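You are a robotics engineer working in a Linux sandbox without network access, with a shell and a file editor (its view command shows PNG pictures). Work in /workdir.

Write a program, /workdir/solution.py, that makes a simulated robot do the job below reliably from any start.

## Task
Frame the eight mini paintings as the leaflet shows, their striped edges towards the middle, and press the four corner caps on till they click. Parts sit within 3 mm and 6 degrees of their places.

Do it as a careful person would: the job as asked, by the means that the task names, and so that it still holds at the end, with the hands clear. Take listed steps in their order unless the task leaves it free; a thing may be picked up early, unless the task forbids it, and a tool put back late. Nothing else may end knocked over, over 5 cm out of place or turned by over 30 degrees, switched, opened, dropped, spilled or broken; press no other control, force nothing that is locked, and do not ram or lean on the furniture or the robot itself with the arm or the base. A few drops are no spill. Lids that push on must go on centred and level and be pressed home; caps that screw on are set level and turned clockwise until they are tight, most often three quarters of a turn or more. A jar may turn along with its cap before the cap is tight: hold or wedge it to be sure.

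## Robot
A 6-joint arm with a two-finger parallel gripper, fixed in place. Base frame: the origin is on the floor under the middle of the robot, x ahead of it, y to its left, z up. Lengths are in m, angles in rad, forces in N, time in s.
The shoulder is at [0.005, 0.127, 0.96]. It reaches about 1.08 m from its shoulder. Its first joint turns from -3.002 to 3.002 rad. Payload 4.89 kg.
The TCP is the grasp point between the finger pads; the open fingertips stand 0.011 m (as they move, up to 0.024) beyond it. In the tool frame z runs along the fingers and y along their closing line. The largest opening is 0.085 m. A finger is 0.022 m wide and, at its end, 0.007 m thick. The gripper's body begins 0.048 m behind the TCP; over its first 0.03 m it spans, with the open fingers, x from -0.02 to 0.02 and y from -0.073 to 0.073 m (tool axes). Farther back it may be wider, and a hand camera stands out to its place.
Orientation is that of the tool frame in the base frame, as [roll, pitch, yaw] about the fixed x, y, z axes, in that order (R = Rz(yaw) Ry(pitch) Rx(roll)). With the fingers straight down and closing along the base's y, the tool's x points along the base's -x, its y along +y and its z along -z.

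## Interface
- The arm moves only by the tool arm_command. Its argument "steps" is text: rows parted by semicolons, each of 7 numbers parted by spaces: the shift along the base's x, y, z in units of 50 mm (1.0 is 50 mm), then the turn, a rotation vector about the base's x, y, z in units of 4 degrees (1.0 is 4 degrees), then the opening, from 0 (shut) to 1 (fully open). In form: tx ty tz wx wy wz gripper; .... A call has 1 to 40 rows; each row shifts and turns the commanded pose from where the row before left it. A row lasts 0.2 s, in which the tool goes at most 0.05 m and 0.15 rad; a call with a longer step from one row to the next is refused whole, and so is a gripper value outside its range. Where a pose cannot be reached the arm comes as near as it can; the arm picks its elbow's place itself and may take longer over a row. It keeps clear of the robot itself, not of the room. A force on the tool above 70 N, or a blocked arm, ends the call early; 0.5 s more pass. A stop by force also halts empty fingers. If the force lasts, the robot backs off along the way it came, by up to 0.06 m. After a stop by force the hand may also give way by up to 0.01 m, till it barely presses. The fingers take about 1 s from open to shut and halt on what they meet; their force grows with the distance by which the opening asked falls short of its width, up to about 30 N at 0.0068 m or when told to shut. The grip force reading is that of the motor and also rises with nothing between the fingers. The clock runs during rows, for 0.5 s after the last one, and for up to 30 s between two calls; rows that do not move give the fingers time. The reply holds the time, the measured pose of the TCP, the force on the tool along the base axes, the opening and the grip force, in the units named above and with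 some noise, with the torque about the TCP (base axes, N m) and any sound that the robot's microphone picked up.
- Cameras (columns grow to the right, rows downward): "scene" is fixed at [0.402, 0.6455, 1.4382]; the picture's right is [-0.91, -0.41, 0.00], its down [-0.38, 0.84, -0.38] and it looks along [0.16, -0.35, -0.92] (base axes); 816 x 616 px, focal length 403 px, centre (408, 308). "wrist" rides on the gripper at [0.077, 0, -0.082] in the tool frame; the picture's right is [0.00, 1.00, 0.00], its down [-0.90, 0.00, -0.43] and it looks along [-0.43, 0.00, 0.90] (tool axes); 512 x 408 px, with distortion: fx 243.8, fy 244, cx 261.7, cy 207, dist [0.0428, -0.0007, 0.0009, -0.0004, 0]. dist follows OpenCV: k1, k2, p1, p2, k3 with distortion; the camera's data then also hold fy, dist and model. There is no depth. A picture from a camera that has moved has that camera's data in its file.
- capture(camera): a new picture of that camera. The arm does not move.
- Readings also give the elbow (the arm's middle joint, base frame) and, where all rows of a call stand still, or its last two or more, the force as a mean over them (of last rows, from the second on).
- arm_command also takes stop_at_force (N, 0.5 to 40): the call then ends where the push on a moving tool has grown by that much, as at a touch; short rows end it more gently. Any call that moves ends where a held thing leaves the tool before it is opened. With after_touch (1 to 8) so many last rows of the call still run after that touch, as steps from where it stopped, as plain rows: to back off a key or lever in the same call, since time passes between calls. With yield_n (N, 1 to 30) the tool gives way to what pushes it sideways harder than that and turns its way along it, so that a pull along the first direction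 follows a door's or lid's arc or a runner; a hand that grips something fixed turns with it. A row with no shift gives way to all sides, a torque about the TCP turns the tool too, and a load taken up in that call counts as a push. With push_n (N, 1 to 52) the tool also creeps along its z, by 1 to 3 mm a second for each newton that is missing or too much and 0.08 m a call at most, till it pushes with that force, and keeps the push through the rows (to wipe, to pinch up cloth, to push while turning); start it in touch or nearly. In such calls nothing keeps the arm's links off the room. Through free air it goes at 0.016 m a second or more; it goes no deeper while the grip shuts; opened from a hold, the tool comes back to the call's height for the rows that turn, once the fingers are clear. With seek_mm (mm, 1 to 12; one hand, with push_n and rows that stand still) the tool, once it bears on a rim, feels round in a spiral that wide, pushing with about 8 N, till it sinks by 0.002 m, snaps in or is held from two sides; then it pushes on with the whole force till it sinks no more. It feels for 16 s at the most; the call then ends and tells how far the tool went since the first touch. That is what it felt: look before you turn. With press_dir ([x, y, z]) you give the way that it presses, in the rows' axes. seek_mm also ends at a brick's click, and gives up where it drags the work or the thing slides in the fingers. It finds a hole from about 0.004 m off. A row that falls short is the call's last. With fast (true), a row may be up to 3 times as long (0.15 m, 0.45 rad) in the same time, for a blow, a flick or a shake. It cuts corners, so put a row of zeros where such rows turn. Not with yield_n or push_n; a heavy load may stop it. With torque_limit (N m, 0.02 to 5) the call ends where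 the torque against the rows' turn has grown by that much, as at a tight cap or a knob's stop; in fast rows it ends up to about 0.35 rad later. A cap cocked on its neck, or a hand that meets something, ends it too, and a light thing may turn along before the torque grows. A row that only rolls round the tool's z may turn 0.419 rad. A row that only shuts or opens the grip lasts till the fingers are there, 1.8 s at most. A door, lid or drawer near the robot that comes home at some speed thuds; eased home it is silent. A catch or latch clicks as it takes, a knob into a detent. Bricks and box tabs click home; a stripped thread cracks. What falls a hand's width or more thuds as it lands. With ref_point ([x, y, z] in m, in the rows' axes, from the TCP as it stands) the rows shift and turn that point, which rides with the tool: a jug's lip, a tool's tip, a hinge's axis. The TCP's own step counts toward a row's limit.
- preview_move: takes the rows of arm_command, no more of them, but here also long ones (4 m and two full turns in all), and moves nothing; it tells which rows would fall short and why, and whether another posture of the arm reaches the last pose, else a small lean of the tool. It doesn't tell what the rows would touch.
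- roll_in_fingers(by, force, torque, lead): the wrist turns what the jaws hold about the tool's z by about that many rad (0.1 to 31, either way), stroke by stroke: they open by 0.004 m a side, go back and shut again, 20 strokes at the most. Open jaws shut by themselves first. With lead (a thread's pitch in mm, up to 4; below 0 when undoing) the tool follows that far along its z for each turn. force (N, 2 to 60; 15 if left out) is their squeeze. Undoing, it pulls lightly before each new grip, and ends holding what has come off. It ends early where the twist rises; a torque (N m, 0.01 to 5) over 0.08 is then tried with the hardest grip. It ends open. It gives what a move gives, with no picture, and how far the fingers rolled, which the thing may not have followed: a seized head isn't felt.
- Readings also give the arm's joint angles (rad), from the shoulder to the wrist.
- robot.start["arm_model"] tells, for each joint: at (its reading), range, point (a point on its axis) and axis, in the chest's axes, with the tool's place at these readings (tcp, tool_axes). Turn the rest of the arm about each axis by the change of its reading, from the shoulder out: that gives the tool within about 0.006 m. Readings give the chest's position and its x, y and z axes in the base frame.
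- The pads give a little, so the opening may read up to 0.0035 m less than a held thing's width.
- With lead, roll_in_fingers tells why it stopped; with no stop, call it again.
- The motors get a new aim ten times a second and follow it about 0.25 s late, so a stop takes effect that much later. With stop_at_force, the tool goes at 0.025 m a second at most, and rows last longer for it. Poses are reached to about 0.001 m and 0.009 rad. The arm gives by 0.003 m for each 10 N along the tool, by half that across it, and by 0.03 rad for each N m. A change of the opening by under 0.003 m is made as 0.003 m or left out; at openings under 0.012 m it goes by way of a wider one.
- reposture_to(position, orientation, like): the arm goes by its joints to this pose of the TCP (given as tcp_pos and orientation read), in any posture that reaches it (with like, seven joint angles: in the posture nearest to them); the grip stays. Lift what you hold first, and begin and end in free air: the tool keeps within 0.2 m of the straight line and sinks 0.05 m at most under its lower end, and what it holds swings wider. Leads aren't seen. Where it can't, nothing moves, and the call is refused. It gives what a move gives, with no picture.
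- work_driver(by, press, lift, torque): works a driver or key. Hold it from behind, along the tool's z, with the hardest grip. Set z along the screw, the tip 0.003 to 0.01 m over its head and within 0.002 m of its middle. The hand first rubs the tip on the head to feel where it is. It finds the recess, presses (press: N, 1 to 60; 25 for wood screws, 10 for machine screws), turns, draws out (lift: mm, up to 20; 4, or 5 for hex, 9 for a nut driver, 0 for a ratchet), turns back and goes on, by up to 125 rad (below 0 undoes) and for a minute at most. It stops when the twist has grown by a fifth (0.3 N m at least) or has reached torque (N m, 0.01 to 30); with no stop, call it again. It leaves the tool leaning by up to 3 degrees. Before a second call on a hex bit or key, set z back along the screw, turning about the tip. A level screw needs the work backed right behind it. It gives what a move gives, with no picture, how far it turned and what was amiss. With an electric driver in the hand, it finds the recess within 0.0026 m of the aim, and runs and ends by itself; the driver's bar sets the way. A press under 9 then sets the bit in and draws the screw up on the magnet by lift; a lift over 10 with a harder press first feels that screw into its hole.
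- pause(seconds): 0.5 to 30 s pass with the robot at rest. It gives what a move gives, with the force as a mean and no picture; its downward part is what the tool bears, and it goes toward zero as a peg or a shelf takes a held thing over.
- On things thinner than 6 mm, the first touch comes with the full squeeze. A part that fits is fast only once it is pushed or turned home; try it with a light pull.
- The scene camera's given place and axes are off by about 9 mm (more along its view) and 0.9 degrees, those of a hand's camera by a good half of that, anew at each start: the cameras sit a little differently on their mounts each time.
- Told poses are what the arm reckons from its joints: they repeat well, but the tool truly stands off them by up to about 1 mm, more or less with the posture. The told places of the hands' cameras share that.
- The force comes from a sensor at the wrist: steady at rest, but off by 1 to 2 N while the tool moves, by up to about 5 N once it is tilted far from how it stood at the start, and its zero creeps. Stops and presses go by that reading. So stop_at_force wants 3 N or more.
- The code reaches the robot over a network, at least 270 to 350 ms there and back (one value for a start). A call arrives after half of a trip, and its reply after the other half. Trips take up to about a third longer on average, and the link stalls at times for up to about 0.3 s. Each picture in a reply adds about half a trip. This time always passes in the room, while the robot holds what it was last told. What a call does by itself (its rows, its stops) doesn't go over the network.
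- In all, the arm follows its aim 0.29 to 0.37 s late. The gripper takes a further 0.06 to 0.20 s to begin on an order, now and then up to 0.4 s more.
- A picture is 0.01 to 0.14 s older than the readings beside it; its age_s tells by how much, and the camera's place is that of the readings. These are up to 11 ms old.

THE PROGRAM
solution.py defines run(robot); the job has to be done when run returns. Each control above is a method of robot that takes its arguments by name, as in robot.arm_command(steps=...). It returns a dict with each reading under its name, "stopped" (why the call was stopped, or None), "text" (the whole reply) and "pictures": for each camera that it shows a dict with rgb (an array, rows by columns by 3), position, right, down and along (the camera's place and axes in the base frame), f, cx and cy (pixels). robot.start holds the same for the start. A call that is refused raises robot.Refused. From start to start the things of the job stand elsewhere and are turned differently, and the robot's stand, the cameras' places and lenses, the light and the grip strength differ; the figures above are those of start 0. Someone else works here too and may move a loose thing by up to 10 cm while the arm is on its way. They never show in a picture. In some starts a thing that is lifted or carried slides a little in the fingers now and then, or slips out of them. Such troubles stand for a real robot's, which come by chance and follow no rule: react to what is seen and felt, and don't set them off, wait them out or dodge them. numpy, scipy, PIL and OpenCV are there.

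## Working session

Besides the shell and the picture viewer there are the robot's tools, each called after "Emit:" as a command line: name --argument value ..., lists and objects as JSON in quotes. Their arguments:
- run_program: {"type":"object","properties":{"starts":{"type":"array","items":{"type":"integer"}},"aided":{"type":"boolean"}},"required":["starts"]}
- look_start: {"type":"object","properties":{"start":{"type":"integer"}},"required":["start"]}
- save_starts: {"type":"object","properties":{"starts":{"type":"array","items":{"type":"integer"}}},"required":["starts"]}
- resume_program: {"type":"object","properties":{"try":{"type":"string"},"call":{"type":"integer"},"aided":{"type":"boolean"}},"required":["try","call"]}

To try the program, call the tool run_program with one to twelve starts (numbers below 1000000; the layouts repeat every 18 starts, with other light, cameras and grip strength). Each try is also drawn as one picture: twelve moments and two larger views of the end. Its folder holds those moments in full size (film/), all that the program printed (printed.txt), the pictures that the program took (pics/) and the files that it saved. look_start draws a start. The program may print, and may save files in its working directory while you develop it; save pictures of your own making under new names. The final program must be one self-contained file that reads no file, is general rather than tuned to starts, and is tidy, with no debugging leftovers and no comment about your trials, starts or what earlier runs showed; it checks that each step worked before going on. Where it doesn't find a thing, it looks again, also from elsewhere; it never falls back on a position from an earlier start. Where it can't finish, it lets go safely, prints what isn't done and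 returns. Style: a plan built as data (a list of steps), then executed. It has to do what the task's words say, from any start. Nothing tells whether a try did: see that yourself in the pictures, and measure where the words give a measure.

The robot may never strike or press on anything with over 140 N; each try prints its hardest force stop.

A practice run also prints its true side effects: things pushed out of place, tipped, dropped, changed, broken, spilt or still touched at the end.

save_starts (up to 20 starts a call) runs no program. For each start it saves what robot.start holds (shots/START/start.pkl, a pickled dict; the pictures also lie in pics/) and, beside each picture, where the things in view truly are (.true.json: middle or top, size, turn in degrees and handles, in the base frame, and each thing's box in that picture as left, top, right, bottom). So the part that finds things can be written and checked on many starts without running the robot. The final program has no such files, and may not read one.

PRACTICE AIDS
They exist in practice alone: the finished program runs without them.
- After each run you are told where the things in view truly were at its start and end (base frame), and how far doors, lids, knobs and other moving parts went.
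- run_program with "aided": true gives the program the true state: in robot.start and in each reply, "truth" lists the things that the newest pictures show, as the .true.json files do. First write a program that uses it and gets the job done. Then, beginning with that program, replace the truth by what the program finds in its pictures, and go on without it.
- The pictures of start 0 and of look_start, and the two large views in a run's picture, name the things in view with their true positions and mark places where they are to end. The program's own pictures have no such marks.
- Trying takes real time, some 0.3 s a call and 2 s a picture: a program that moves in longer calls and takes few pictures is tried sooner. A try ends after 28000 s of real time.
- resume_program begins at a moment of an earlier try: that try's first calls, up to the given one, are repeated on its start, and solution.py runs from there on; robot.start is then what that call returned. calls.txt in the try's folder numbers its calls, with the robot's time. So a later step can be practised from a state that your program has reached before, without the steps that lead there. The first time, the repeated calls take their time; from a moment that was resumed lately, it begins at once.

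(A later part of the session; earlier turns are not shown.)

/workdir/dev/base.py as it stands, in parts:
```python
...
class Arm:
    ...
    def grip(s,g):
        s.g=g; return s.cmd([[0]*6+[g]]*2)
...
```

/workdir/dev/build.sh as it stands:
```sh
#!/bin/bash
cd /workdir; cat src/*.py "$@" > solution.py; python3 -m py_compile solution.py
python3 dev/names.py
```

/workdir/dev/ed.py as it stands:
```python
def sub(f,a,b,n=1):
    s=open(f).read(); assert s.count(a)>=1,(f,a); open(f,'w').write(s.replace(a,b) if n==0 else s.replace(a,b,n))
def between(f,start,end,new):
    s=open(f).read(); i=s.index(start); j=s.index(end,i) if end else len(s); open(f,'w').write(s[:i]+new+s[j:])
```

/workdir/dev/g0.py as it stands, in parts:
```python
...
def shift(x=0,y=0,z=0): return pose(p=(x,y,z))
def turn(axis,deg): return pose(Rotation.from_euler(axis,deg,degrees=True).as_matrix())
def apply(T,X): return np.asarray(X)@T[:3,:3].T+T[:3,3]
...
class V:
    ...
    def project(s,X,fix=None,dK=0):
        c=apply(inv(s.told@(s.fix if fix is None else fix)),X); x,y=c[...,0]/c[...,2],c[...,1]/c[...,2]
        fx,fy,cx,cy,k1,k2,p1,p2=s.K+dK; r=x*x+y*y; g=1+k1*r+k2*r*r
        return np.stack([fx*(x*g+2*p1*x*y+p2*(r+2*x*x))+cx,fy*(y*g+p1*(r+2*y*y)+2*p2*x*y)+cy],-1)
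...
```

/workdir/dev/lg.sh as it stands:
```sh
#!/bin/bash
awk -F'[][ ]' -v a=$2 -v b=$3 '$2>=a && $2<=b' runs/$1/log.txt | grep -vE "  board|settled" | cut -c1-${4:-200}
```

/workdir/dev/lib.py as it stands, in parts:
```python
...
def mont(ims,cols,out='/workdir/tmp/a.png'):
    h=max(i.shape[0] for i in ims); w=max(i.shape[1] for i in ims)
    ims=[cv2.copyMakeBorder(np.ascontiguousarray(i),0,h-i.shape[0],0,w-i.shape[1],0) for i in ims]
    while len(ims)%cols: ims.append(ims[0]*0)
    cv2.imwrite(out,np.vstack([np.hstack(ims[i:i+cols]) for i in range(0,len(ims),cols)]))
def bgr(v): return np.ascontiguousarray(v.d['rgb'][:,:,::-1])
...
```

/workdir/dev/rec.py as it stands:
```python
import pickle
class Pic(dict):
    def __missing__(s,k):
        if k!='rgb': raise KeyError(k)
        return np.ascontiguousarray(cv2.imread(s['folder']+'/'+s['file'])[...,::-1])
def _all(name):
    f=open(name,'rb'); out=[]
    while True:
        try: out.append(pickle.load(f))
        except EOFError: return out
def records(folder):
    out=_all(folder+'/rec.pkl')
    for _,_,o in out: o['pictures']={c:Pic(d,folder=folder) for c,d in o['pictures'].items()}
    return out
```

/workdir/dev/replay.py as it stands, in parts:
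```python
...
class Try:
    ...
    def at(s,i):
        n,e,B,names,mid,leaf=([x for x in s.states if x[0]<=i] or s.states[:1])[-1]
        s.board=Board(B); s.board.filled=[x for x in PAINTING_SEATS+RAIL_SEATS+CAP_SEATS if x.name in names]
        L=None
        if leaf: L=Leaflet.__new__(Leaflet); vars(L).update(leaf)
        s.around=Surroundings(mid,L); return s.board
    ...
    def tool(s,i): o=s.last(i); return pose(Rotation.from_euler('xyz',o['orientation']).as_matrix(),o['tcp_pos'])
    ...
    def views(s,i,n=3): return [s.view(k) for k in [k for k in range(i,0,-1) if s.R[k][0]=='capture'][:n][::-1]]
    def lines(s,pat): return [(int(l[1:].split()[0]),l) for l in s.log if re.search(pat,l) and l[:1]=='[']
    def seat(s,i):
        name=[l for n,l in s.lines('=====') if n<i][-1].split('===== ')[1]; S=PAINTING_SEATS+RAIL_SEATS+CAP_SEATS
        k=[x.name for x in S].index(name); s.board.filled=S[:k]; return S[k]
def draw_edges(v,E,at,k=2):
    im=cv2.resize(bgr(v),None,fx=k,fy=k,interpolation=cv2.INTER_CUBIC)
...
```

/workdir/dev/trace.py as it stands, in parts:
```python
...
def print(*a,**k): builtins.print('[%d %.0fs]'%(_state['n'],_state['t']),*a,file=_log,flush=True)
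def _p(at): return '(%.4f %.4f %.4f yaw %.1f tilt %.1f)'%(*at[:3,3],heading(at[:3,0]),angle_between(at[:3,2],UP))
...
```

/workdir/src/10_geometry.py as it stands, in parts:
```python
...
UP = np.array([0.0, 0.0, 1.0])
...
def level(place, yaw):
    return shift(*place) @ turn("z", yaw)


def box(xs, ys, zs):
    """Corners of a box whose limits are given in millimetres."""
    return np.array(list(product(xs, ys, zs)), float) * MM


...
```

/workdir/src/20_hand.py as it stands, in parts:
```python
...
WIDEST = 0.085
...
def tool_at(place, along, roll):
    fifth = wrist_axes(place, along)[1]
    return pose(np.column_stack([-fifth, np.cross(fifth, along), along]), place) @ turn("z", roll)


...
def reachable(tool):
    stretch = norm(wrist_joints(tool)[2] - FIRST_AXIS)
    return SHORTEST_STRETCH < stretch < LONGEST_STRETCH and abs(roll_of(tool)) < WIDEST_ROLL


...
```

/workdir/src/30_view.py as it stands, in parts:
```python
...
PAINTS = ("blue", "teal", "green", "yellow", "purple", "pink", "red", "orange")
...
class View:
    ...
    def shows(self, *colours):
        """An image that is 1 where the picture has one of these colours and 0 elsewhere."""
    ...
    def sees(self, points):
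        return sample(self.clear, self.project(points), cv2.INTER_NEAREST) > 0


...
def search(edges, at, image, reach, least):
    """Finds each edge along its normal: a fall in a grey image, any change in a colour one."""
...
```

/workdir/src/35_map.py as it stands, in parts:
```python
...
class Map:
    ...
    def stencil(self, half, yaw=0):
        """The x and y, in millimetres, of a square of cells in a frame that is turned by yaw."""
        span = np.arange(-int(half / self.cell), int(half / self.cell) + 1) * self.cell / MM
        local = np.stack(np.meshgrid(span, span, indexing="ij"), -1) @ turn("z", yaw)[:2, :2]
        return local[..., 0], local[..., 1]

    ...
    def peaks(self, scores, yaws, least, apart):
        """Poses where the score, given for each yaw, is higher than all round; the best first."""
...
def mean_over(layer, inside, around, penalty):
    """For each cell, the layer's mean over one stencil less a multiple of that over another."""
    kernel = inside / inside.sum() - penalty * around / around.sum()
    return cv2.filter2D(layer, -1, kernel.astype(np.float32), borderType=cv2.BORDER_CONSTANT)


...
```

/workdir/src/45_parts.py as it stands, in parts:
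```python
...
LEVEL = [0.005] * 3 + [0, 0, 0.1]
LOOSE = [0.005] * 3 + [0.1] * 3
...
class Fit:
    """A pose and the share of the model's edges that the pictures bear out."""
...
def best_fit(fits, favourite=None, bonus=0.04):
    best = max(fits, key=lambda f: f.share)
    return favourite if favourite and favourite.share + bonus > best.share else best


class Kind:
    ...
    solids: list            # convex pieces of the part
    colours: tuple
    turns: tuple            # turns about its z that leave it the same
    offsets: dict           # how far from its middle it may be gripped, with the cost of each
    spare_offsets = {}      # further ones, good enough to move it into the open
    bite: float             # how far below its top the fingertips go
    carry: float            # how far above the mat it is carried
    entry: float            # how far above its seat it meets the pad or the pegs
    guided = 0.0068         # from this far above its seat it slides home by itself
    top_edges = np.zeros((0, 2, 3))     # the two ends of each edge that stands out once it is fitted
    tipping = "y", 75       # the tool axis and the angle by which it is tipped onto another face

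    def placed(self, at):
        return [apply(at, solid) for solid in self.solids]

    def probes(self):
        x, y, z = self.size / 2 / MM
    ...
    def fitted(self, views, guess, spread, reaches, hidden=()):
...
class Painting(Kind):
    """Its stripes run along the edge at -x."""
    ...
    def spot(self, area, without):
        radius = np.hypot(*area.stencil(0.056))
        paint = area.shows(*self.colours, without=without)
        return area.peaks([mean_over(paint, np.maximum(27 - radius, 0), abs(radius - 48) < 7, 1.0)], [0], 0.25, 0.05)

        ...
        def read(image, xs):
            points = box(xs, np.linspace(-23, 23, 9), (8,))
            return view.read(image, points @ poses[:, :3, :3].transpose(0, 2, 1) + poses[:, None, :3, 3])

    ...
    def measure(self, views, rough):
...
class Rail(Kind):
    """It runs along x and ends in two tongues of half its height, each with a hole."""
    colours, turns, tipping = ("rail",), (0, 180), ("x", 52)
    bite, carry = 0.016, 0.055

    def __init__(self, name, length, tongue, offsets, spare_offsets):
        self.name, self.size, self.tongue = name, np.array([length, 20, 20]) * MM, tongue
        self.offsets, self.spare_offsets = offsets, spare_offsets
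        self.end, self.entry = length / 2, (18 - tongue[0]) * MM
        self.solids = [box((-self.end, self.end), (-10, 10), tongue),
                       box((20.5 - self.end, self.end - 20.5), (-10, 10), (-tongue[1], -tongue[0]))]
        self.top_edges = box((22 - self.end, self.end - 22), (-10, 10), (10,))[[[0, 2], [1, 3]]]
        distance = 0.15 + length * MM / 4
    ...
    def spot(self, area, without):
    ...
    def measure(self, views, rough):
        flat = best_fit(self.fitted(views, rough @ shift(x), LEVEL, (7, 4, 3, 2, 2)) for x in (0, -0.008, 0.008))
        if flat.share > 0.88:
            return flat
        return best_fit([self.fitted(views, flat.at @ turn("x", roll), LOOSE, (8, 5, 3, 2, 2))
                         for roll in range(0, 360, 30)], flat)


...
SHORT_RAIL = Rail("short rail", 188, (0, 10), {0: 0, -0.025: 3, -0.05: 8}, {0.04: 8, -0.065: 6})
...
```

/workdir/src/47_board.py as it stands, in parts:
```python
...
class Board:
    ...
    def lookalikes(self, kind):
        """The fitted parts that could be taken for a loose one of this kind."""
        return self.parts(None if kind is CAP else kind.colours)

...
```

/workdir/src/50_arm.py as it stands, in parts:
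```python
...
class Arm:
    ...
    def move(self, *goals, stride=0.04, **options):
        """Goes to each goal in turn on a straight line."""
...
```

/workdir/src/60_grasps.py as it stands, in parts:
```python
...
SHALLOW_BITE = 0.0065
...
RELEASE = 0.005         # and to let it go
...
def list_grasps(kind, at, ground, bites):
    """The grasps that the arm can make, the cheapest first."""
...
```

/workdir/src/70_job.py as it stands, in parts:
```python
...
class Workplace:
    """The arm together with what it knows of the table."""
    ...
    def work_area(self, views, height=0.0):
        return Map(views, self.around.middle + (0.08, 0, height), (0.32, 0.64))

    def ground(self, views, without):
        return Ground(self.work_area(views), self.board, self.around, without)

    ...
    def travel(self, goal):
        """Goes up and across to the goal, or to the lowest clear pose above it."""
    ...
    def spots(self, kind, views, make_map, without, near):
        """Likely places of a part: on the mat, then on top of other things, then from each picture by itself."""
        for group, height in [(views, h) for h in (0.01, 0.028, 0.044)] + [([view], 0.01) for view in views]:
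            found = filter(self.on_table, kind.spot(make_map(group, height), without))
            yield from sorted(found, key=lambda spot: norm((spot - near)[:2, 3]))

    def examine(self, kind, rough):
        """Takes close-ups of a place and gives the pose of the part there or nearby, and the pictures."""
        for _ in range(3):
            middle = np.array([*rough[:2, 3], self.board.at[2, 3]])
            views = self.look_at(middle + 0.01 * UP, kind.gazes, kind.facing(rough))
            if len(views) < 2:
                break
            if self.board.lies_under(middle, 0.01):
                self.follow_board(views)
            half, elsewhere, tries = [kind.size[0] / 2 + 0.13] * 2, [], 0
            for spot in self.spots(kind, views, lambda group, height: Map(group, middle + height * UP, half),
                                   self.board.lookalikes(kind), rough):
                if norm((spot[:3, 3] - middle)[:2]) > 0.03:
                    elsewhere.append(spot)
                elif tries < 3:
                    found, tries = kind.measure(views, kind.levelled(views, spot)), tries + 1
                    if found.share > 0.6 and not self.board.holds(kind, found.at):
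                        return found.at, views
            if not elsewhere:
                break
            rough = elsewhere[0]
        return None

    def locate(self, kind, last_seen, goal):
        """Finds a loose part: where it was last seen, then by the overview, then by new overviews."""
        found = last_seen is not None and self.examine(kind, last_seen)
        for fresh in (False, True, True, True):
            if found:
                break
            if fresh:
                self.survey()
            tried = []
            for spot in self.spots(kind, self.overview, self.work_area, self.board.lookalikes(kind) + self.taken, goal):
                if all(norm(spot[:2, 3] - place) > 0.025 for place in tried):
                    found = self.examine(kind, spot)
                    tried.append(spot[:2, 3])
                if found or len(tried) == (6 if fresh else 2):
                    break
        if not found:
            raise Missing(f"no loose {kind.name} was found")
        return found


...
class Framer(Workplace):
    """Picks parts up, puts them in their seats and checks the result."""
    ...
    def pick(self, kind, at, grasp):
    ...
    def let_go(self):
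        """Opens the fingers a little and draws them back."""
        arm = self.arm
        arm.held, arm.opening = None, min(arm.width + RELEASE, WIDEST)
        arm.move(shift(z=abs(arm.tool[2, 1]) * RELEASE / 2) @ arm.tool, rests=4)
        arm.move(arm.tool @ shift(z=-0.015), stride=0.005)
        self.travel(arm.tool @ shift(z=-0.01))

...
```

```bash
cd /workdir; dev/lg.sh 020_start48 0 400 220 | head -90; ls runs/020_start48 | grep -v im_ | head -50
```

```text
[18 38s] calibrate True (0.6331 0.1790 0.7493 yaw -1.6 tilt 0.0) [-0.35  1.31  0.08] mm [-0.54 -0.33  0.78] deg 0.9991018293386323
[22 51s] leaflet ('(0.9064 0.0201 0.0000 yaw 1.3 tilt 0.0)', np.float64(1.7095913120676096), np.float64(0.16054839385630926), array([-0.05,  0.37]))
[22 51s] survey
[42 85s] orange [0.542, 0.588, 0.755]
[42 85s]  examine orange painting (0.5420 0.5880 0.7550 yaw 0.0 tilt 0.0)
[48 99s]   measure orange painting (0.5425 0.5887 0.7540 yaw -58.5 tilt 12.4) share 0.81 TRUE-est [-0.54 -0.66  0.98] yaw -0.5 tilt 16
[48 99s]  examine short rail (0.7850 0.3250 0.7593 yaw -90.0 tilt 0.0)
[54 110s]   measure short rail (0.7813 0.3256 0.7561 yaw 84.6 tilt 3.9) share 0.56 
[54 110s]   measure short rail (0.8100 0.3250 0.7599 yaw -71.7 tilt 0.0) share 0.34 
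[54 110s]   measure short rail (0.7814 0.3213 0.7597 yaw 84.9 tilt 89.5) share 0.58 
[66 130s]   measure short rail (0.8206 0.1134 0.7595 yaw -91.6 tilt 89.5) share 0.58 
[66 130s]   measure short rail (0.8206 0.1134 0.7595 yaw -91.6 tilt 89.5) share 0.58 
[66 130s]   measure short rail (0.8254 0.1094 0.7603 yaw 84.9 tilt 6.6) share 0.48 
[66 130s]  examine short rail (0.7670 0.1950 0.7593 yaw -90.0 tilt 0.0)
[72 142s]   measure short rail (0.7736 0.1991 0.7636 yaw 81.9 tilt 14.8) share 0.45 
[84 160s]   measure short rail (0.7705 0.1955 0.7596 yaw 84.9 tilt 89.5) share 0.58 
[84 160s] survey
[104 198s]  examine short rail (0.7850 0.3250 0.7593 yaw -90.0 tilt 0.0)
[110 211s]   measure short rail (0.7818 0.3257 0.7593 yaw 84.9 tilt 89.7) share 0.57 
[110 211s]   measure short rail (0.8102 0.3255 0.7593 yaw -71.6 tilt 0.0) share 0.31 
[110 211s]   measure short rail (0.7807 0.3256 0.7559 yaw 84.7 tilt 6.7) share 0.55 
[122 233s]  examine short rail (0.7670 0.1950 0.7593 yaw -90.0 tilt 0.0)
[128 241s]   measure short rail (0.7709 0.1955 0.7588 yaw 84.5 tilt 6.0) share 0.62 
[128 241s]   move final True cost 0.9/1.1 lean 0 tcp [ 0.    0.   18.02] slack 16 roll -82/19 tooltilt 6/0 goal (0.6365 0.3289 0.7773 yaw -1.4 tilt 0.0) cpu 0.2
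[133 258s]   picked; precheck 0.5 mm share 0.71 w 0.0199
[136 268s]     {'stop_at_force': 4} [0.6374, 0.426, 0.787] F [-0.9, 0.5, 2.6] T [0.12, -0.46, -0.03] w 0.0208 stopped in row 7: the force on the tool ch  
[136 268s]   let go at [  6.51 226.46  20.6 ]
[139 274s]  examine short rail (0.6450 0.4050 0.7633 yaw 20.0 tilt 52.0)
[145 285s]   measure short rail (0.6391 0.4123 0.7673 yaw 24.7 tilt 26.7) share 0.33 
[145 285s]   measure short rail (0.6343 0.4173 0.7656 yaw 31.8 tilt 108.3) share 0.31 
[151 296s]   measure short rail (0.7690 0.4667 0.7835 yaw 20.1 tilt 81.6) share 0.37 
[151 296s]   measure short rail (0.7449 0.4552 0.7728 yaw 21.6 tilt 96.0) share 0.48 
[151 296s]   measure short rail (0.7806 0.4753 0.7790 yaw 17.2 tilt 108.2) share 0.26 
[157 311s]   measure short rail (0.8449 0.4915 0.7596 yaw -78.8 tilt 0.0) share 0.90 TRUE-est [ 0.08 -0.47 -0.57] yaw -0.2 tilt 0
[157 311s]   move final True cost 6.5/6.8 lean 10 tcp [-29.17   0.    17.77] slack 16 roll -82/21 tooltilt 10/10 goal (0.6365 0.3289 0.7773 yaw 178.6 tilt 0.0) cpu 0.1
[162 326s]   picked; precheck 0.4 mm share 0.89 w 0.0208
[163 330s]     {} [0.6493, 0.4772, 0.8397] F [-0.7, -0.2, -0.3] T [0.06, -0.02, 0.08] w 0.0208 None thud 
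[165 336s]     {'stop_at_force': 4} [0.6501, 0.4772, 0.7809] F [-0.5, -0.6, 1.6] T [0.07, 0.08, 0.14] w 0.0204 stopped in row 8: the force on the tool ch  
[165 336s]   let go at [ 16.53 267.    14.78]
[168 342s]  examine short rail (0.6550 0.4450 0.7633 yaw -120.0 tilt 52.0)
[174 353s]   measure short rail (0.6478 0.4499 0.7593 yaw 59.1 tilt 90.2) share 0.91 TRUE-est [ 0.19 -0.89 -0.34] yaw -0.1 tilt 90
[174 353s]   move final False cost 10.6/42.0 lean 0 tcp [ 0.   -0.   27.02] slack 16 roll 148/31 tooltilt 0/52 goal (0.6450 0.4050 0.7633 yaw -160.0 tilt 38.0) cpu 1.3
[179 368s]   picked; precheck 0.4 mm share 0.96 w 0.0199
[182 381s]   let go at [  6.77 225.61  13.99]
[185 387s]  examine short rail (0.6450 0.4050 0.7633 yaw -160.0 tilt 38.0)
[191 397s]   measure short rail (0.6428 0.4117 0.7594 yaw 20.1 tilt 0.0) share 0.91 TRUE-est [ 0.16 -0.69 -0.44] yaw -0.1 tilt 0
[191 397s]   move final True cost 0.0/0.3 lean 0 tcp [ 0.    0.   18.02] slack 16 roll 4/19 tooltilt 0/0 goal (0.6365 0.3289 0.7773 yaw -1.4 tilt 0.0) cpu 0.1
[196 412s]   picked; precheck 0.2 mm share 0.96 w 0.0199
[199 423s]   let go at [ 15.45 265.87  14.5 ]
[202 429s]  examine short rail (0.6550 0.4450 0.7633 yaw 60.0 tilt 52.0)
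[208 439s]   measure short rail (0.6609 0.4413 0.7597 yaw 59.6 tilt 89.6) share 0.88 TRUE-est [ 0.12 -0.3  -0.68] yaw 0.4 tilt 90
[208 439s]   move final False cost 9.4/40.6 lean 0 tcp [ 0.   -0.   27.02] slack 16 roll -33/31 tooltilt 0/52 goal (0.6450 0.4050 0.7633 yaw 20.0 tilt 38.0) cpu 1.4
[213 455s]   picked; precheck 0.1 mm share 0.91 w 0.0199
[216 466s]   let go at [  6.82 226.56  14.32]
[219 471s]  examine short rail (0.6450 0.4050 0.7633 yaw 20.0 tilt 38.0)
[225 482s]   measure short rail (0.6422 0.4125 0.7596 yaw 19.6 tilt 0.0) share 0.90 TRUE-est [-0.21 -0.47 -0.59] yaw 0.4 tilt 0
[225 482s]   move final True cost 0.1/0.3 lean 0 tcp [-0.    0.   18.02] slack 16 roll 5/19 tooltilt 0/0 goal (0.6365 0.3289 0.7773 yaw -1.4 tilt 0.0) cpu 0.1
[230 497s]   picked; precheck 0.3 mm share 0.95 w 0.0199
[233 508s]   let go at [ 15.06 265.3   14.35]
[236 514s]  examine short rail (0.6550 0.4450 0.7633 yaw 60.0 tilt 52.0)
[242 524s]   measure short rail (0.6608 0.4407 0.7593 yaw 60.0 tilt 90.0) share 0.90 TRUE-est [ 0.19 -0.67 -0.26] yaw -0.0 tilt 90
[242 524s]   move final False cost 9.4/40.5 lean 0 tcp [ 0.    0.   27.02] slack 16 roll -34/31 tooltilt 0/52 goal (0.6450 0.4050 0.7633 yaw 20.0 tilt 38.0) cpu 1.6
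[247 540s]   picked; precheck 0.4 mm share 0.94 w 0.0199
[250 551s]   let go at [  7.88 226.47  13.9 ]
[253 557s] The paintings are framed and all four caps have clicked.
[255 562s] cpu 67.165696719
calls.txt
dbg_0048_measure.jpg
dbg_0054_measure.jpg
dbg_0066_measure.jpg
dbg_0072_measure.jpg
dbg_0084_measure.jpg
dbg_0110_measure.jpg
dbg_0128_measure.jpg
dbg_0145_measure.jpg
dbg_0151_measure.jpg
dbg_0157_measure.jpg
dbg_0174_measure.jpg
dbg_0191_measure.jpg
dbg_0208_measure.jpg
dbg_0225_measure.jpg
dbg_0242_measure.jpg
film
film.png
log.txt
pics
printed.txt
rec.pkl
solution.py
states.pkl
```

```bash
cd /workdir; dev/lg.sh 020_start47 0 400 220 | head -90
```

```text
[18 37s] calibrate True (0.5971 0.3407 0.7488 yaw 2.8 tilt 0.0) [-4.67 -2.81 -6.54] mm [-0.24 -0.02 -0.2 ] deg 0.9988404083951586
[22 50s] leaflet ('(0.8399 -0.1100 0.0000 yaw -7.5 tilt 0.0)', np.float64(1.7330910482826283), np.float64(0.15607320044557366), array([0.35, 0.78]))
[22 50s] survey
[42 82s] orange [0.656, 0.59, 0.757]
[42 82s]  examine orange painting (0.6560 0.5900 0.7570 yaw 0.0 tilt 0.0)
[48 94s]   measure orange painting (0.6562 0.5898 0.7559 yaw 82.2 tilt 0.0) share 0.92 TRUE-est [-0.2   0.18  1.13] yaw -0.2 tilt 0
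[48 94s]  examine short rail (0.7700 0.4280 0.7588 yaw -87.0 tilt 0.0)
[54 104s]   measure short rail (0.7671 0.4255 0.7584 yaw -90.1 tilt 0.0) share 0.57 
[54 104s]   measure short rail (0.7668 0.4299 0.7586 yaw -89.9 tilt 7.2) share 0.60 
[54 104s]   measure short rail (0.7668 0.4299 0.7586 yaw -89.9 tilt 7.2) share 0.60 
[66 122s]  examine short rail (0.8220 0.4700 0.7588 yaw -84.0 tilt 0.0)
[78 138s]   measure short rail (0.8188 0.4247 0.7594 yaw -90.1 tilt 91.5) share 0.59 
[78 138s]   measure short rail (0.8188 0.4247 0.7594 yaw -90.1 tilt 91.5) share 0.59 
[78 138s]   measure short rail (0.8188 0.4247 0.7594 yaw -90.1 tilt 91.5) share 0.59 
[84 149s] survey
[104 184s]  examine short rail (0.7700 0.4300 0.7588 yaw -87.0 tilt 0.0)
[110 196s]   measure short rail (0.7677 0.4307 0.7530 yaw -90.1 tilt 4.9) share 0.63 
[110 196s]   move final True cost 6.6/7.0 lean 0 tcp [-25.     0.    18.02] slack 16 roll -68/30 tooltilt 5/0 goal (0.5893 0.4906 0.7768 yaw -177.1 tilt 0.0) cpu 0.2
[115 211s]   picked; precheck 0.2 mm share 0.64 w 0.0199
[117 218s]     {'stop_at_force': 6} [0.559, 0.6058, 0.8024] F [-0.2, 1.1, -2.3] T [0.1, -0.29, -0.13] w 0.0199 stopped in row 11: the force on the tool c  
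[117 218s]   let go at [ -2.81 270.1   36.6 ]
[120 223s]  examine short rail (0.5800 0.6100 0.7628 yaw -80.0 tilt 52.0)
[126 233s]   measure short rail (0.5884 0.6040 0.7700 yaw -81.5 tilt 6.5) share 0.55 
[126 233s]   measure short rail (0.5949 0.6119 0.7699 yaw -76.0 tilt 86.0) share 0.42 
[126 233s]   measure short rail (0.5910 0.6194 0.7684 yaw -70.1 tilt 105.7) share 0.27 
[132 244s]   measure short rail (0.6186 0.4438 0.7826 yaw -80.5 tilt 50.7) share 0.29 
[138 253s]  examine short rail (0.8240 0.4280 0.7588 yaw -87.0 tilt 0.0)
[144 265s]   measure short rail (0.8236 0.4303 0.7498 yaw -86.8 tilt 0.0) share 0.52 
[156 282s]  examine short rail (0.7700 0.2400 0.7588 yaw -90.0 tilt 0.0)
[174 307s]   measure short rail (0.8234 0.4299 0.7505 yaw -87.0 tilt 0.0) share 0.49 
[174 307s] survey
[194 341s]  examine short rail (0.5920 0.6080 0.7588 yaw -78.0 tilt 0.0)
[200 352s]   measure short rail (0.5885 0.6037 0.7699 yaw -81.5 tilt 90.5) share 0.51 
[200 352s]   measure short rail (0.5962 0.6038 0.7632 yaw -74.7 tilt 2.5) share 0.37 
[200 352s]   measure short rail (0.5885 0.6039 0.7697 yaw -81.4 tilt 6.2) share 0.47 
[212 371s]   measure short rail (0.5890 0.6016 0.7703 yaw -81.5 tilt 90.4) share 0.52 
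[212 371s]  examine short rail (0.8220 0.4700 0.7588 yaw -84.0 tilt 0.0)
[230 397s]   measure short rail (0.8190 0.4249 0.7585 yaw 90.0 tilt 0.0) share 0.57 
[230 397s]   measure short rail (0.8234 0.4306 0.7490 yaw -87.0 tilt 0.0) share 0.50 
[230 397s]   measure short rail (0.8190 0.4249 0.7585 yaw 90.0 tilt 0.0) share 0.57 
[230 397s]  examine short rail (0.8220 0.3000 0.7588 yaw 87.0 tilt 0.0)
[242 416s]   measure short rail (0.8194 0.4306 0.7582 yaw -90.0 tilt 6.5) share 0.57 
[242 416s]   measure short rail (0.8194 0.4306 0.7582 yaw -90.0 tilt 6.5) share 0.57 
[242 416s]   measure short rail (0.8194 0.4306 0.7582 yaw -90.0 tilt 6.5) share 0.57 
[248 427s]  examine short rail (0.7000 0.8000 0.7588 yaw -3.0 tilt 0.0)
[254 438s]   measure short rail (0.7032 0.8036 0.7489 yaw -1.9 tilt 89.1) share 0.82 TRUE-est [-0.22 -0.63  1.08] yaw -0.1 tilt 90
[254 438s]   move final False cost 46.1/99.8 lean 0 tcp [-65.     1.22  26.76] slack 4 roll 47/-72 tooltilt 25/52 goal (0.7000 0.0600 0.7628 yaw 40.0 tilt 38.0) cpu 0.4
[259 453s]   picked; precheck 0.5 mm share 0.84 w 0.0217
[262 465s]     {'stop_at_force': 4} [0.6641, 0.0014, 0.7869] F [0.6, 1.1, 1.4] T [-0.21, 0.05, 0.07] w 0.0217 stopped in row 5: the force on the tool ch  
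[262 465s]   let go at [  88.96 -285.05   19.61]
[265 471s]  examine short rail (0.7000 0.0600 0.7628 yaw 40.0 tilt 38.0)
[271 481s]   measure short rail (0.6955 0.0640 0.7585 yaw 41.6 tilt 90.5) share 0.89 TRUE-est [-0.5   0.04  0.45] yaw 0.4 tilt 90
[271 481s]   move final False cost 9.5/46.8 lean 0 tcp [ 0.   -0.   27.02] slack 16 roll -48/-60 tooltilt 0/52 goal (0.6200 0.0300 0.7628 yaw 20.0 tilt 38.0) cpu 1.6
[275 495s]     {'stop_at_force': 6} [0.6955, 0.0638, 0.7879] F [-0.2, -0.2, 1.2] T [0.07, 0.0, 0.02] w 0.0365 stopped in row 12: the force on the tool c  
[276 497s]   picked; precheck 0.1 mm share 0.92 w 0.0199
[279 506s]   let go at [   6.61 -311.03   14.16]
[282 512s]  examine short rail (0.6200 0.0300 0.7628 yaw 20.0 tilt 38.0)
[288 522s]   measure short rail (0.6156 0.0408 0.7588 yaw 19.3 tilt 90.3) share 0.85 TRUE-est [-0.63  0.17  0.16] yaw -0.3 tilt 90
[288 522s]   move final False cost 9.3/43.5 lean 0 tcp [ 0.    0.   27.02] slack 16 roll -29/-58 tooltilt 0/52 goal (0.6500 0.0400 0.7628 yaw 20.0 tilt 38.0) cpu 1.7
[293 538s]   picked; precheck 0.1 mm share 0.92 w 0.0199
[296 547s]     {'stop_at_force': 4} [0.6571, 0.0195, 0.7815] F [0.0, 0.6, 1.7] T [-0.19, -0.01, 0.01] w 0.0199 stopped in row 9: the force on the tool ch  
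[296 547s]   let go at [  37.14 -303.42   15.67]
[299 553s]  examine short rail (0.6500 0.0400 0.7628 yaw 20.0 tilt 38.0)
[305 563s]   measure short rail (0.6461 0.0487 0.7587 yaw 19.7 tilt 90.4) share 0.88 TRUE-est [-0.13  0.3   0.28] yaw 0.3 tilt 90
[305 563s]   move final False cost 10.3/43.7 lean 0 tcp [ 0.   -0.   27.02] slack 4 roll -28/-58 tooltilt 0/52 goal (0.6500 0.0400 0.7628 yaw 20.0 tilt 38.0) cpu 1.5
[310 578s]   picked; precheck 0.1 mm share 0.94 w 0.0199
[313 588s]   let go at [  38.06 -304.04   14.35]
[316 594s]  examine short rail (0.6500 0.0400 0.7628 yaw 20.0 tilt 38.0)
[322 603s]   measure short rail (0.6529 0.0310 0.7588 yaw 20.3 tilt 0.0) share 0.94 TRUE-est [0.05 0.01 0.24] yaw -0.3 tilt 0
[322 603s]   move final True cost 0.3/0.7 lean 0 tcp [-0.   -0.   18.02] slack 16 roll -30/29 tooltilt 0/0 goal (0.5895 0.4907 0.7768 yaw 2.9 tilt 0.0) cpu 0.2
[327 618s]   picked; precheck 0.2 mm share 0.95 w 0.0199
[330 628s]     {'stop_at_force': 4} [0.6571, 0.0189, 0.7816] F [0.5, 1.0, 1.6] T [-0.23, 0.03, 0.07] w 0.0199 stopped in row 9: the force on the tool ch  
[330 628s]   let go at [  37.94 -303.49   15.81]
[333 633s]  examine short rail (0.6500 0.0400 0.7628 yaw 20.0 tilt 52.0)
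[339 644s]   measure short rail (0.6463 0.0495 0.7585 yaw 20.3 tilt 0.0) share 0.93 TRUE-est [-0.31  0.51  0.47] yaw -0.3 tilt 0
[339 644s]   move final True cost 3.3/3.7 lean 0 tcp [-25.     0.    18.02] slack 16 roll -30/30 tooltilt 0/0 goal (0.5895 0.4907 0.7768 yaw 2.9 tilt 0.0) cpu 0.3
[344 658s]   picked; precheck 0.2 mm share 0.94 w 0.0199
[347 668s]   let go at [   7.36 -291.78   14.14]
[350 673s] The paintings are framed and all four caps have clicked.
[352 678s] cpu 91.642964713
```

```bash
cd /workdir; cat > tmp/o.py <<'E'
exec(open('/workdir/dev/lib.py').read()); exec(open('/workdir/dev/replay.py').read())
T=Try('020_start48'); T.at(42); V=T.views(42,10)+T.views(48,3)
P=np.array([0.542,0.588,0.763]); ims=[]
for v in V:
    uv=v.project(P[None])[0]
    if 0<uv[0]<512 and 0<uv[1]<408:
        A=np.array([[3,0,150-3*uv[0]],[0,3,150-3*uv[1]]]); im=cv2.warpAffine(bgr(v),A,(300,300))
        m=cv2.warpAffine(v.shows('orange'),A,(300,300))
        h=v.read(v.hsv,P[None]+[[0.005,-0.008,0],[0,0,0]]); print(v.i,uv,h[0],v.read(v.rgb,P[None]),v.sees(P[None]))
        ims+= [im,cv2.cvtColor((m*255).astype(np.uint8),cv2.COLOR_GRAY2BGR)]
mont(ims,4); print(T.eye.balance)
E
python3 tmp/o.py
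```

```text
34 [246.99 120.76] [0.   0.   0.91] [[254.88 254.06 254.16]] [ True]
36 [425.71 115.73] [38.48  0.44  0.88] [[251.06 213.62 141.55]] [ True]
44 [151.91  94.33] [29.37  0.92  0.87] [[230.47 139.51  53.47]] [ True]
46 [356.79 123.15] [36.16  0.44  0.9 ] [[246.15 203.09 143.06]] [ True]
48 [231.74 210.83] [26.98  0.77  0.91] [[248.9  200.89 118.46]] [ True]
[0.92 1.01 1.09]
```

View /workdir/tmp/a.png

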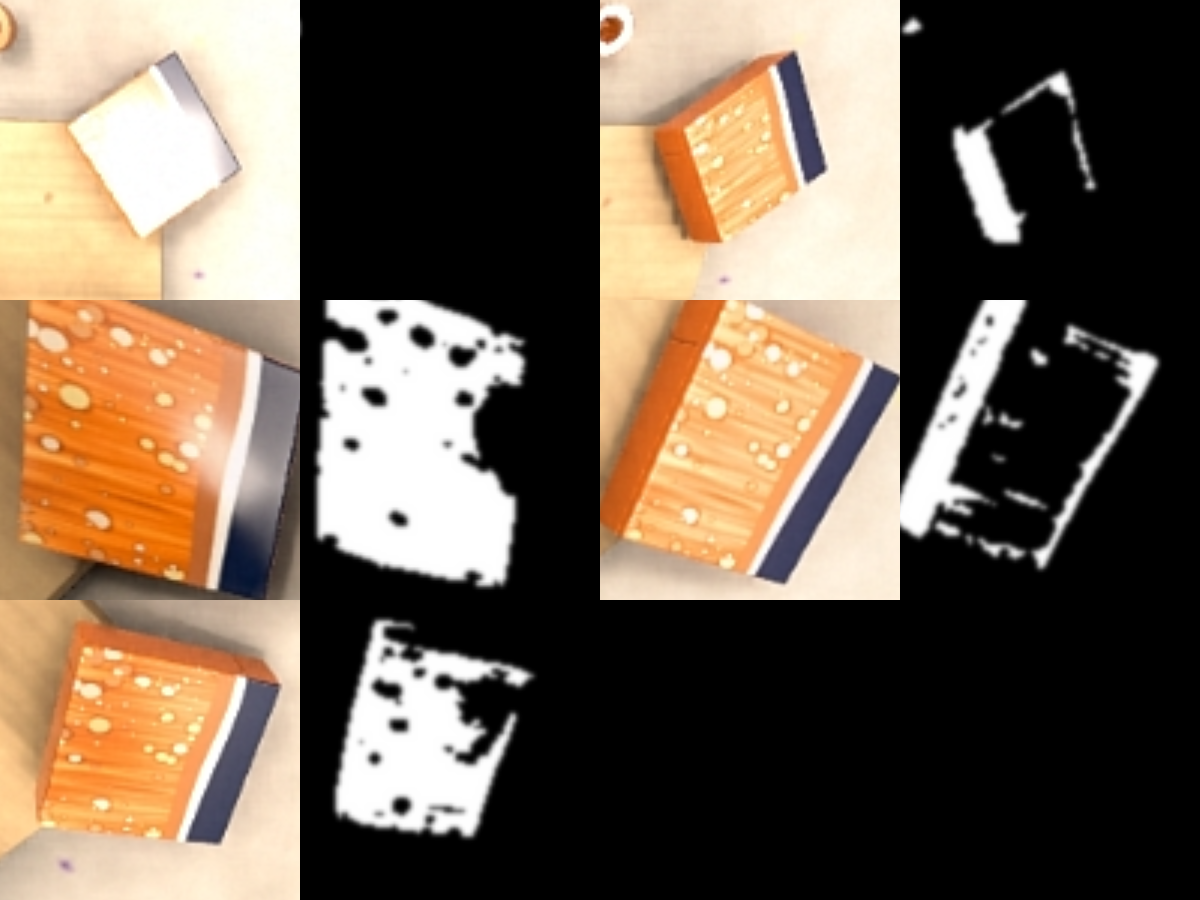

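```bash
cd /workdir; cat > tmp/e.py <<'E'
exec(open('dev/ed.py').read())
f='src/45_parts.py'
between(f,'''    def spot(self, area, without):
        radius = np.hypot(*area.stencil(0.056))''','    def stripe_match','''    def spot(self, area, without):
        """By its paint; where glare has washed that out, by a navy band with no other paint beside it."""
        radius = np.hypot(*area.stencil(0.056))
        inside, around = np.maximum(27 - radius, 0), abs(radius - 48) < 7
        by_paint = mean_over(area.shows(*self.colours, without=without), inside, around, 1.0)
        if by_paint.max() > 0.25:
            return area.peaks([by_paint], [0], 0.25, 0.05)
        others = area.shows(*(paint for paint in PAINTS[1:] if paint not in self.colours))
        by_band = mean_over(area.shows("navy", without=without), inside, around, 2.0)
        return area.peaks([by_band - 3 * mean_over(others, radius < 45, around, 0)], [0], 0.1, 0.05)

''')
between(f,'''        flat = best_fit(self.fitted(views, rough @ shift(x), LEVEL''','\n\nclass Cap','''        """Its share is pulled down by the worse end, since one end fits a rail of the other length too."""
        found = best_fit(self.fitted(views, rough @ shift(x), LEVEL, (7, 4, 3, 2, 2)) for x in (0, -0.008, 0.008))
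        if found.share < 0.88:
            found = best_fit([self.fitted(views, found.at @ turn("x", roll), LOOSE, (8, 5, 3, 2, 2))
                              for roll in range(0, 360, 30)], found)
        halves = [apply(found.at, box((0, side * (self.end + 10)), (-15, 15), (-15, 15))) for side in (1, -1)]
        ends = [self.fitted(views, found.at, LOOSE, (), [hidden]).share for hidden in halves]
        return Fit(found.at, (found.share + min(ends)) / 2)
''')
f='src/70_job.py'
between(f,'    def let_go(self):','    def set_down','''    def let_go(self):
        """Opens the fingers a little and draws them back; a tilted hand goes sideways, to tip its part over."""
        arm = self.arm
        arm.held, arm.opening = None, min(arm.width + RELEASE, WIDEST)
        arm.run([], rests=4)
        arm.move(arm.tool @ shift(0, -0.012 * arm.tool[2, 1], -0.015), stride=0.005)
        self.travel(arm.tool @ shift(z=-0.01))

''')
E
python3 tmp/e.py
cat > tmp/o.py <<'E'
exec(open('/workdir/dev/lib.py').read()); exec(open('/workdir/dev/replay.py').read())
for run in ('020_start48','020_start47'):
    T=Try(run); T.at(42); V=T.views(42,10); W=Workplace.__new__(Workplace); W.around=T.around; W.board=T.board
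    K=Painting('orange'); print(run,[s[:2,3].round(3).tolist() for s in K.spot(W.work_area(V,0.01),[])])
    area=W.work_area(V,0.01); radius = np.hypot(*area.stencil(0.056)); inside, around = np.maximum(27 - radius, 0), abs(radius - 48) < 7
    for c in PAINTS:
        others = area.shows(*(paint for paint in PAINTS[1:] if paint != c)); b = mean_over(area.shows("navy"), inside, around, 2.0)- 3 * mean_over(others, radius < 45, around, 0)
        print(c,[(s[:2,3].round(3).tolist(),round(float(area.read(b,s[None,:3,3])[0]),2)) for s in area.peaks([b],[0],0.05,0.05)])
    for n,l in T.lines('measure short'):
        m=re.search(r'\((\S+) (\S+) (\S+) yaw (\S+)',l); at=level([float(m.group(k)) for k in (1,2,3)],float(m.group(4)))
        print(n,l.split('share')[1][:14],'%.2f'%SHORT_RAIL.measure(T.views(n),at).share,end=' | ')
    print()
E
python3 tmp/o.py
```

```text
020_start48 [[0.827, 0.537], [0.847, 0.439]]
blue [([0.567, -0.057], 0.82)]
teal [([0.567, -0.057], 0.82), ([0.661, 0.561], 0.24)]
green [([0.567, -0.057], 0.82), ([0.575, 0.467], 0.23)]
yellow [([0.567, -0.057], 0.82), ([0.573, -0.167], 0.18)]
purple [([0.567, -0.057], 0.83)]
pink [([0.567, -0.057], 0.84), ([0.779, 0.515], 0.19)]
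red [([0.567, -0.057], 0.82), ([0.747, -0.163], 0.17)]
orange [([0.567, -0.057], 0.84), ([0.533, 0.607], 0.08)]
54  0.56  0.56 | 54  0.34  0.30 | 54  0.58  0.54 | 66  0.58  0.57 | 66  0.58  0.57 | 66  0.48  0.36 | 72  0.45  0.39 | 84  0.58  0.49 | 110  0.57  0.47 | 110  0.31  0.26 | 110  0.55  0.47 | 128  0.62  0.54 | 145  0.33  0.42 | 145  0.31  0.27 | 151  0.37  0.43 | 151  0.48  0.48 | 151  0.26  0.21 | 157  0.90 TRUE-est 0.90 | 174  0.91 TRUE-est 0.91 | 191  0.91 TRUE-est 0.90 | 208  0.88 TRUE-est 0.87 | 225  0.90 TRUE-est 0.90 | 242  0.90 TRUE-est 0.89 | 
020_start47 [[0.652, 0.598], [0.814, 0.496], [0.8, 0.046], [0.802, 0.1]]
blue [([0.582, -0.054], 0.78)]
teal [([0.582, -0.054], 0.78), ([0.826, 0.678], 0.25)]
green [([0.582, -0.054], 0.78), ([0.728, 0.68], 0.2)]
yellow [([0.582, -0.054], 0.78), ([0.676, 0.102], 0.17)]
purple [([0.582, -0.054], 0.78), ([0.58, 0.11], 0.17)]
pink [([0.582, -0.054], 0.8)]
red [([0.582, -0.054], 0.78), ([0.744, 0.032], 0.18)]
orange [([0.582, -0.054], 0.78), ([0.654, 0.572], 0.25)]
54  0.57  0.54 | 54  0.60  0.54 | 54  0.60  0.54 | 78  0.59  0.49 | 78  0.59  0.49 | 78  0.59  0.49 | 110  0.63  0.53 | 126  0.55  0.47 | 126  0.42  0.36 | 126  0.27  0.30 | 132  0.29  0.35 | 144  0.52  0.39 | 174  0.49  0.37 | 200  0.51  0.49 | 200  0.37  0.27 | 200  0.47  0.49 | 212  0.52  0.49 | 230  0.57  0.52 | 230  0.50  0.35 | 230  0.57  0.52 | 242  0.57  0.49 | 242  0.57  0.49 | 242  0.57  0.49 | 254  0.82 TRUE-est 0.81 | 271  0.89 TRUE-est 0.89 | 288  0.85 TRUE-est 0.83 | 305  0.88 TRUE-est 0.88 | 322  0.94 TRUE-est 0.94 | 339  0.93 TRUE-est 0.93 | 
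```

```bash
cd /workdir; cat > tmp/e.py <<'E'
exec(open('dev/ed.py').read())
f='src/45_parts.py'
between(f,'''        if by_paint.max() > 0.25:''','    def stripe_match','''        others = mean_over(area.shows(*(p for p in PAINTS if p not in self.colours)), radius < 45, around, 0)
        by_band = mean_over(area.shows("navy", without=without), inside, around, 2.0) - 3 * np.maximum(others - 0.09, 0)
        return area.peaks([np.maximum(by_paint, by_band + 0.18)], [0], 0.25, 0.05)

''')
sub(f,'''    guided = 0.0068 ''','''    convincing = 0.6        # the share of its edges that the pictures have to bear out
    guided = 0.0068 ''')
sub(f,"    bite, carry = 0.016, 0.055\n","    bite, carry, convincing = 0.016, 0.055, 0.65\n")
sub('src/70_job.py','if found.share > 0.6 and','if found.share > kind.convincing and')
E
python3 tmp/e.py
cat > tmp/o.py <<'E'
exec(open('/workdir/dev/lib.py').read()); exec(open('/workdir/dev/replay.py').read())
for run in ('020_start48','020_start47'):
    T=Try(run); T.at(42); V=T.views(42,10); W=Workplace.__new__(Workplace); W.around=T.around; W.board=T.board
    for c in PAINTS:
        K=Painting(c); print(run,c,[s[:2,3].round(3).tolist() for s in K.spot(W.work_area(V,0.01),[])])
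E
python3 tmp/o.py; ls runs/019_start46 | head; ls runs/019_start46/pics | head -5;  ls runs/019_start46/pics | wc -l; python3 -c "
import json,glob
f=sorted(glob.glob('/workdir/runs/019_start46/pics/*wrist*.json'))[3]; print(f,open(f).read())"
```

```text
020_start48 blue [[0.567, -0.057], [0.679, 0.557], [1.011, 0.147], [0.533, 0.607]]
020_start48 teal [[0.637, 0.579], [0.567, -0.057], [0.533, 0.607]]
020_start48 green [[0.561, 0.441], [0.567, -0.057], [0.533, 0.607]]
020_start48 yellow [[0.601, -0.157], [0.567, -0.057], [0.533, 0.607]]
020_start48 purple [[0.661, -0.065], [0.567, -0.057], [1.011, 0.145], [0.533, 0.607]]
020_start48 pink [[0.751, 0.513], [0.567, -0.057], [1.005, 0.139], [0.533, 0.607]]
020_start48 red [[0.757, -0.191], [0.567, -0.057], [1.005, 0.141], [0.533, 0.607]]
020_start48 orange [[0.567, -0.057], [0.827, 0.537], [0.847, 0.439], [0.533, 0.607]]
020_start47 blue [[0.582, -0.054], [0.52, 0.644]]
020_start47 teal [[0.83, 0.648], [0.518, 0.642], [0.832, 0.698]]
020_start47 green [[0.716, 0.706], [0.518, 0.642]]
020_start47 yellow [[0.648, 0.098], [0.518, 0.642]]
020_start47 purple [[0.55, 0.104], [0.514, 0.65]]
020_start47 pink [[0.514, 0.65], [0.99, 0.316]]
020_start47 red [[0.756, 0.006], [0.52, 0.644]]
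020_start47 orange [[0.652, 0.598], [0.814, 0.496], [0.518, 0.642], [0.8, 0.046], [0.802, 0.1]]
calls.txt
dbg_0048_measure.jpg
dbg_0062_measure.jpg
dbg_0069_hand.jpg
dbg_0084_measure.jpg
dbg_0096_notsit.jpg
dbg_0100_notsit.jpg
dbg_0106_measure.jpg
dbg_0113_hand.jpg
dbg_0129_measure.jpg
0ls: cannot access 'runs/019_start46/pics': No such file or directory
ls: cannot access 'runs/019_start46/pics': No such file or directory
Traceback (most recent call last):
  File "<string>", line 3, in <module>
    f=sorted(glob.glob('/workdir/runs/019_start46/pics/*wrist*.json'))[3]; print(f,open(f).read())
      ~~~~~~~~~~~~~~~~~~~~~~~~~~~~~~~~~~~~~~~~~~~~~~~~~~~~~~~~~~~~~~~~^^^
IndexError: list index out of range
```

```bash
cd /workdir; cat > tmp/e.py <<'E'
exec(open('dev/ed.py').read())
f='src/70_job.py'
sub(f,'''            yield from sorted(found, key=lambda spot: norm((spot - near)[:2, 3]))''','''            yield from found if near is None else sorted(found, key=lambda spot: norm((spot - near)[:2, 3]))''')
sub(f,'''        found = last_seen is not None and self.examine(kind, last_seen)
''','''        found = last_seen is not None and self.examine(kind, last_seen)
        near = None if isinstance(kind, Painting) else goal
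''')
sub(f,"self.board.lookalikes(kind) + self.taken, goal):","self.board.lookalikes(kind) + self.taken, near):")
E
python3 tmp/e.py
cat > dev/paintdrop.py <<'E'

def _drops(s):
    g=np.random.default_rng(int(abs(s.arm.eye.fix[0,3])*1e5))
    things=[t for t in s.robot.start['truth'] if t['name'] in ('long frame rail','short frame rail','corner cap')]
    for colour in g.permutation(PAINTS)[:6]:
        kind=Painting(str(colour))
        try: found=s.locate(kind,None,s.board.at)
        except Missing as e: print('Trying',e); continue
        for k in range(3):
            try:
                last,views=found; itself=kind.placed(last)
                gs=list_grasps(kind,last,s.ground(views,itself),(kind.bite,SHALLOW_BITE))
                s.pick(kind,last,gs[0]); c=g.random()
                if c<0.35: place=apply(s.board.at,[g.choice([-1,1])*g.uniform(0.09,0.115),g.uniform(-0.17,0.17),0])
                elif c<0.5: place=apply(s.board.at,[g.uniform(-0.09,0.09),g.choice([-1,1])*g.uniform(0.155,0.18),0])
                elif c<0.75: place=apply(s.board.at,[g.uniform(-0.08,0.08),g.uniform(-0.15,0.15),0])
                else: place=things[g.integers(len(things))]['centre']+g.uniform(-0.02,0.02,3)
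                t=tool_at(np.array([*place[:2],0.75]),-UP,g.uniform(-90,90))
                if not reachable(t): t=tool_at(s.board.at[:3,3]+[0.1,0,0],-UP,0)
                s.travel(t); at=s.arm.held_at; s.arm.held=None; s.arm.grip(s.arm.width+0.006); s.arm.run([],4)
                print('DROPPED',colour,_p(at))
                found=s.examine(kind,at)
                if not found: print('Trying: NOT MEASURED'); break
            except (Trouble,IndexError) as e: print('Trying',e); break
def build_plan(): return [('a',Framer.find_board,()),('b',Framer.find_leaflet,()),('c',Framer.survey,()),('d',_drops,())]
E
dev/build.sh dev/trace.py dev/paintdrop.py; df -h /workdir | tail -1; du -sh runs
```

```text
unused ['extra', 'ro']
/dev/vda        252G  2.9G   79G   4% /
1.5G	runs
```

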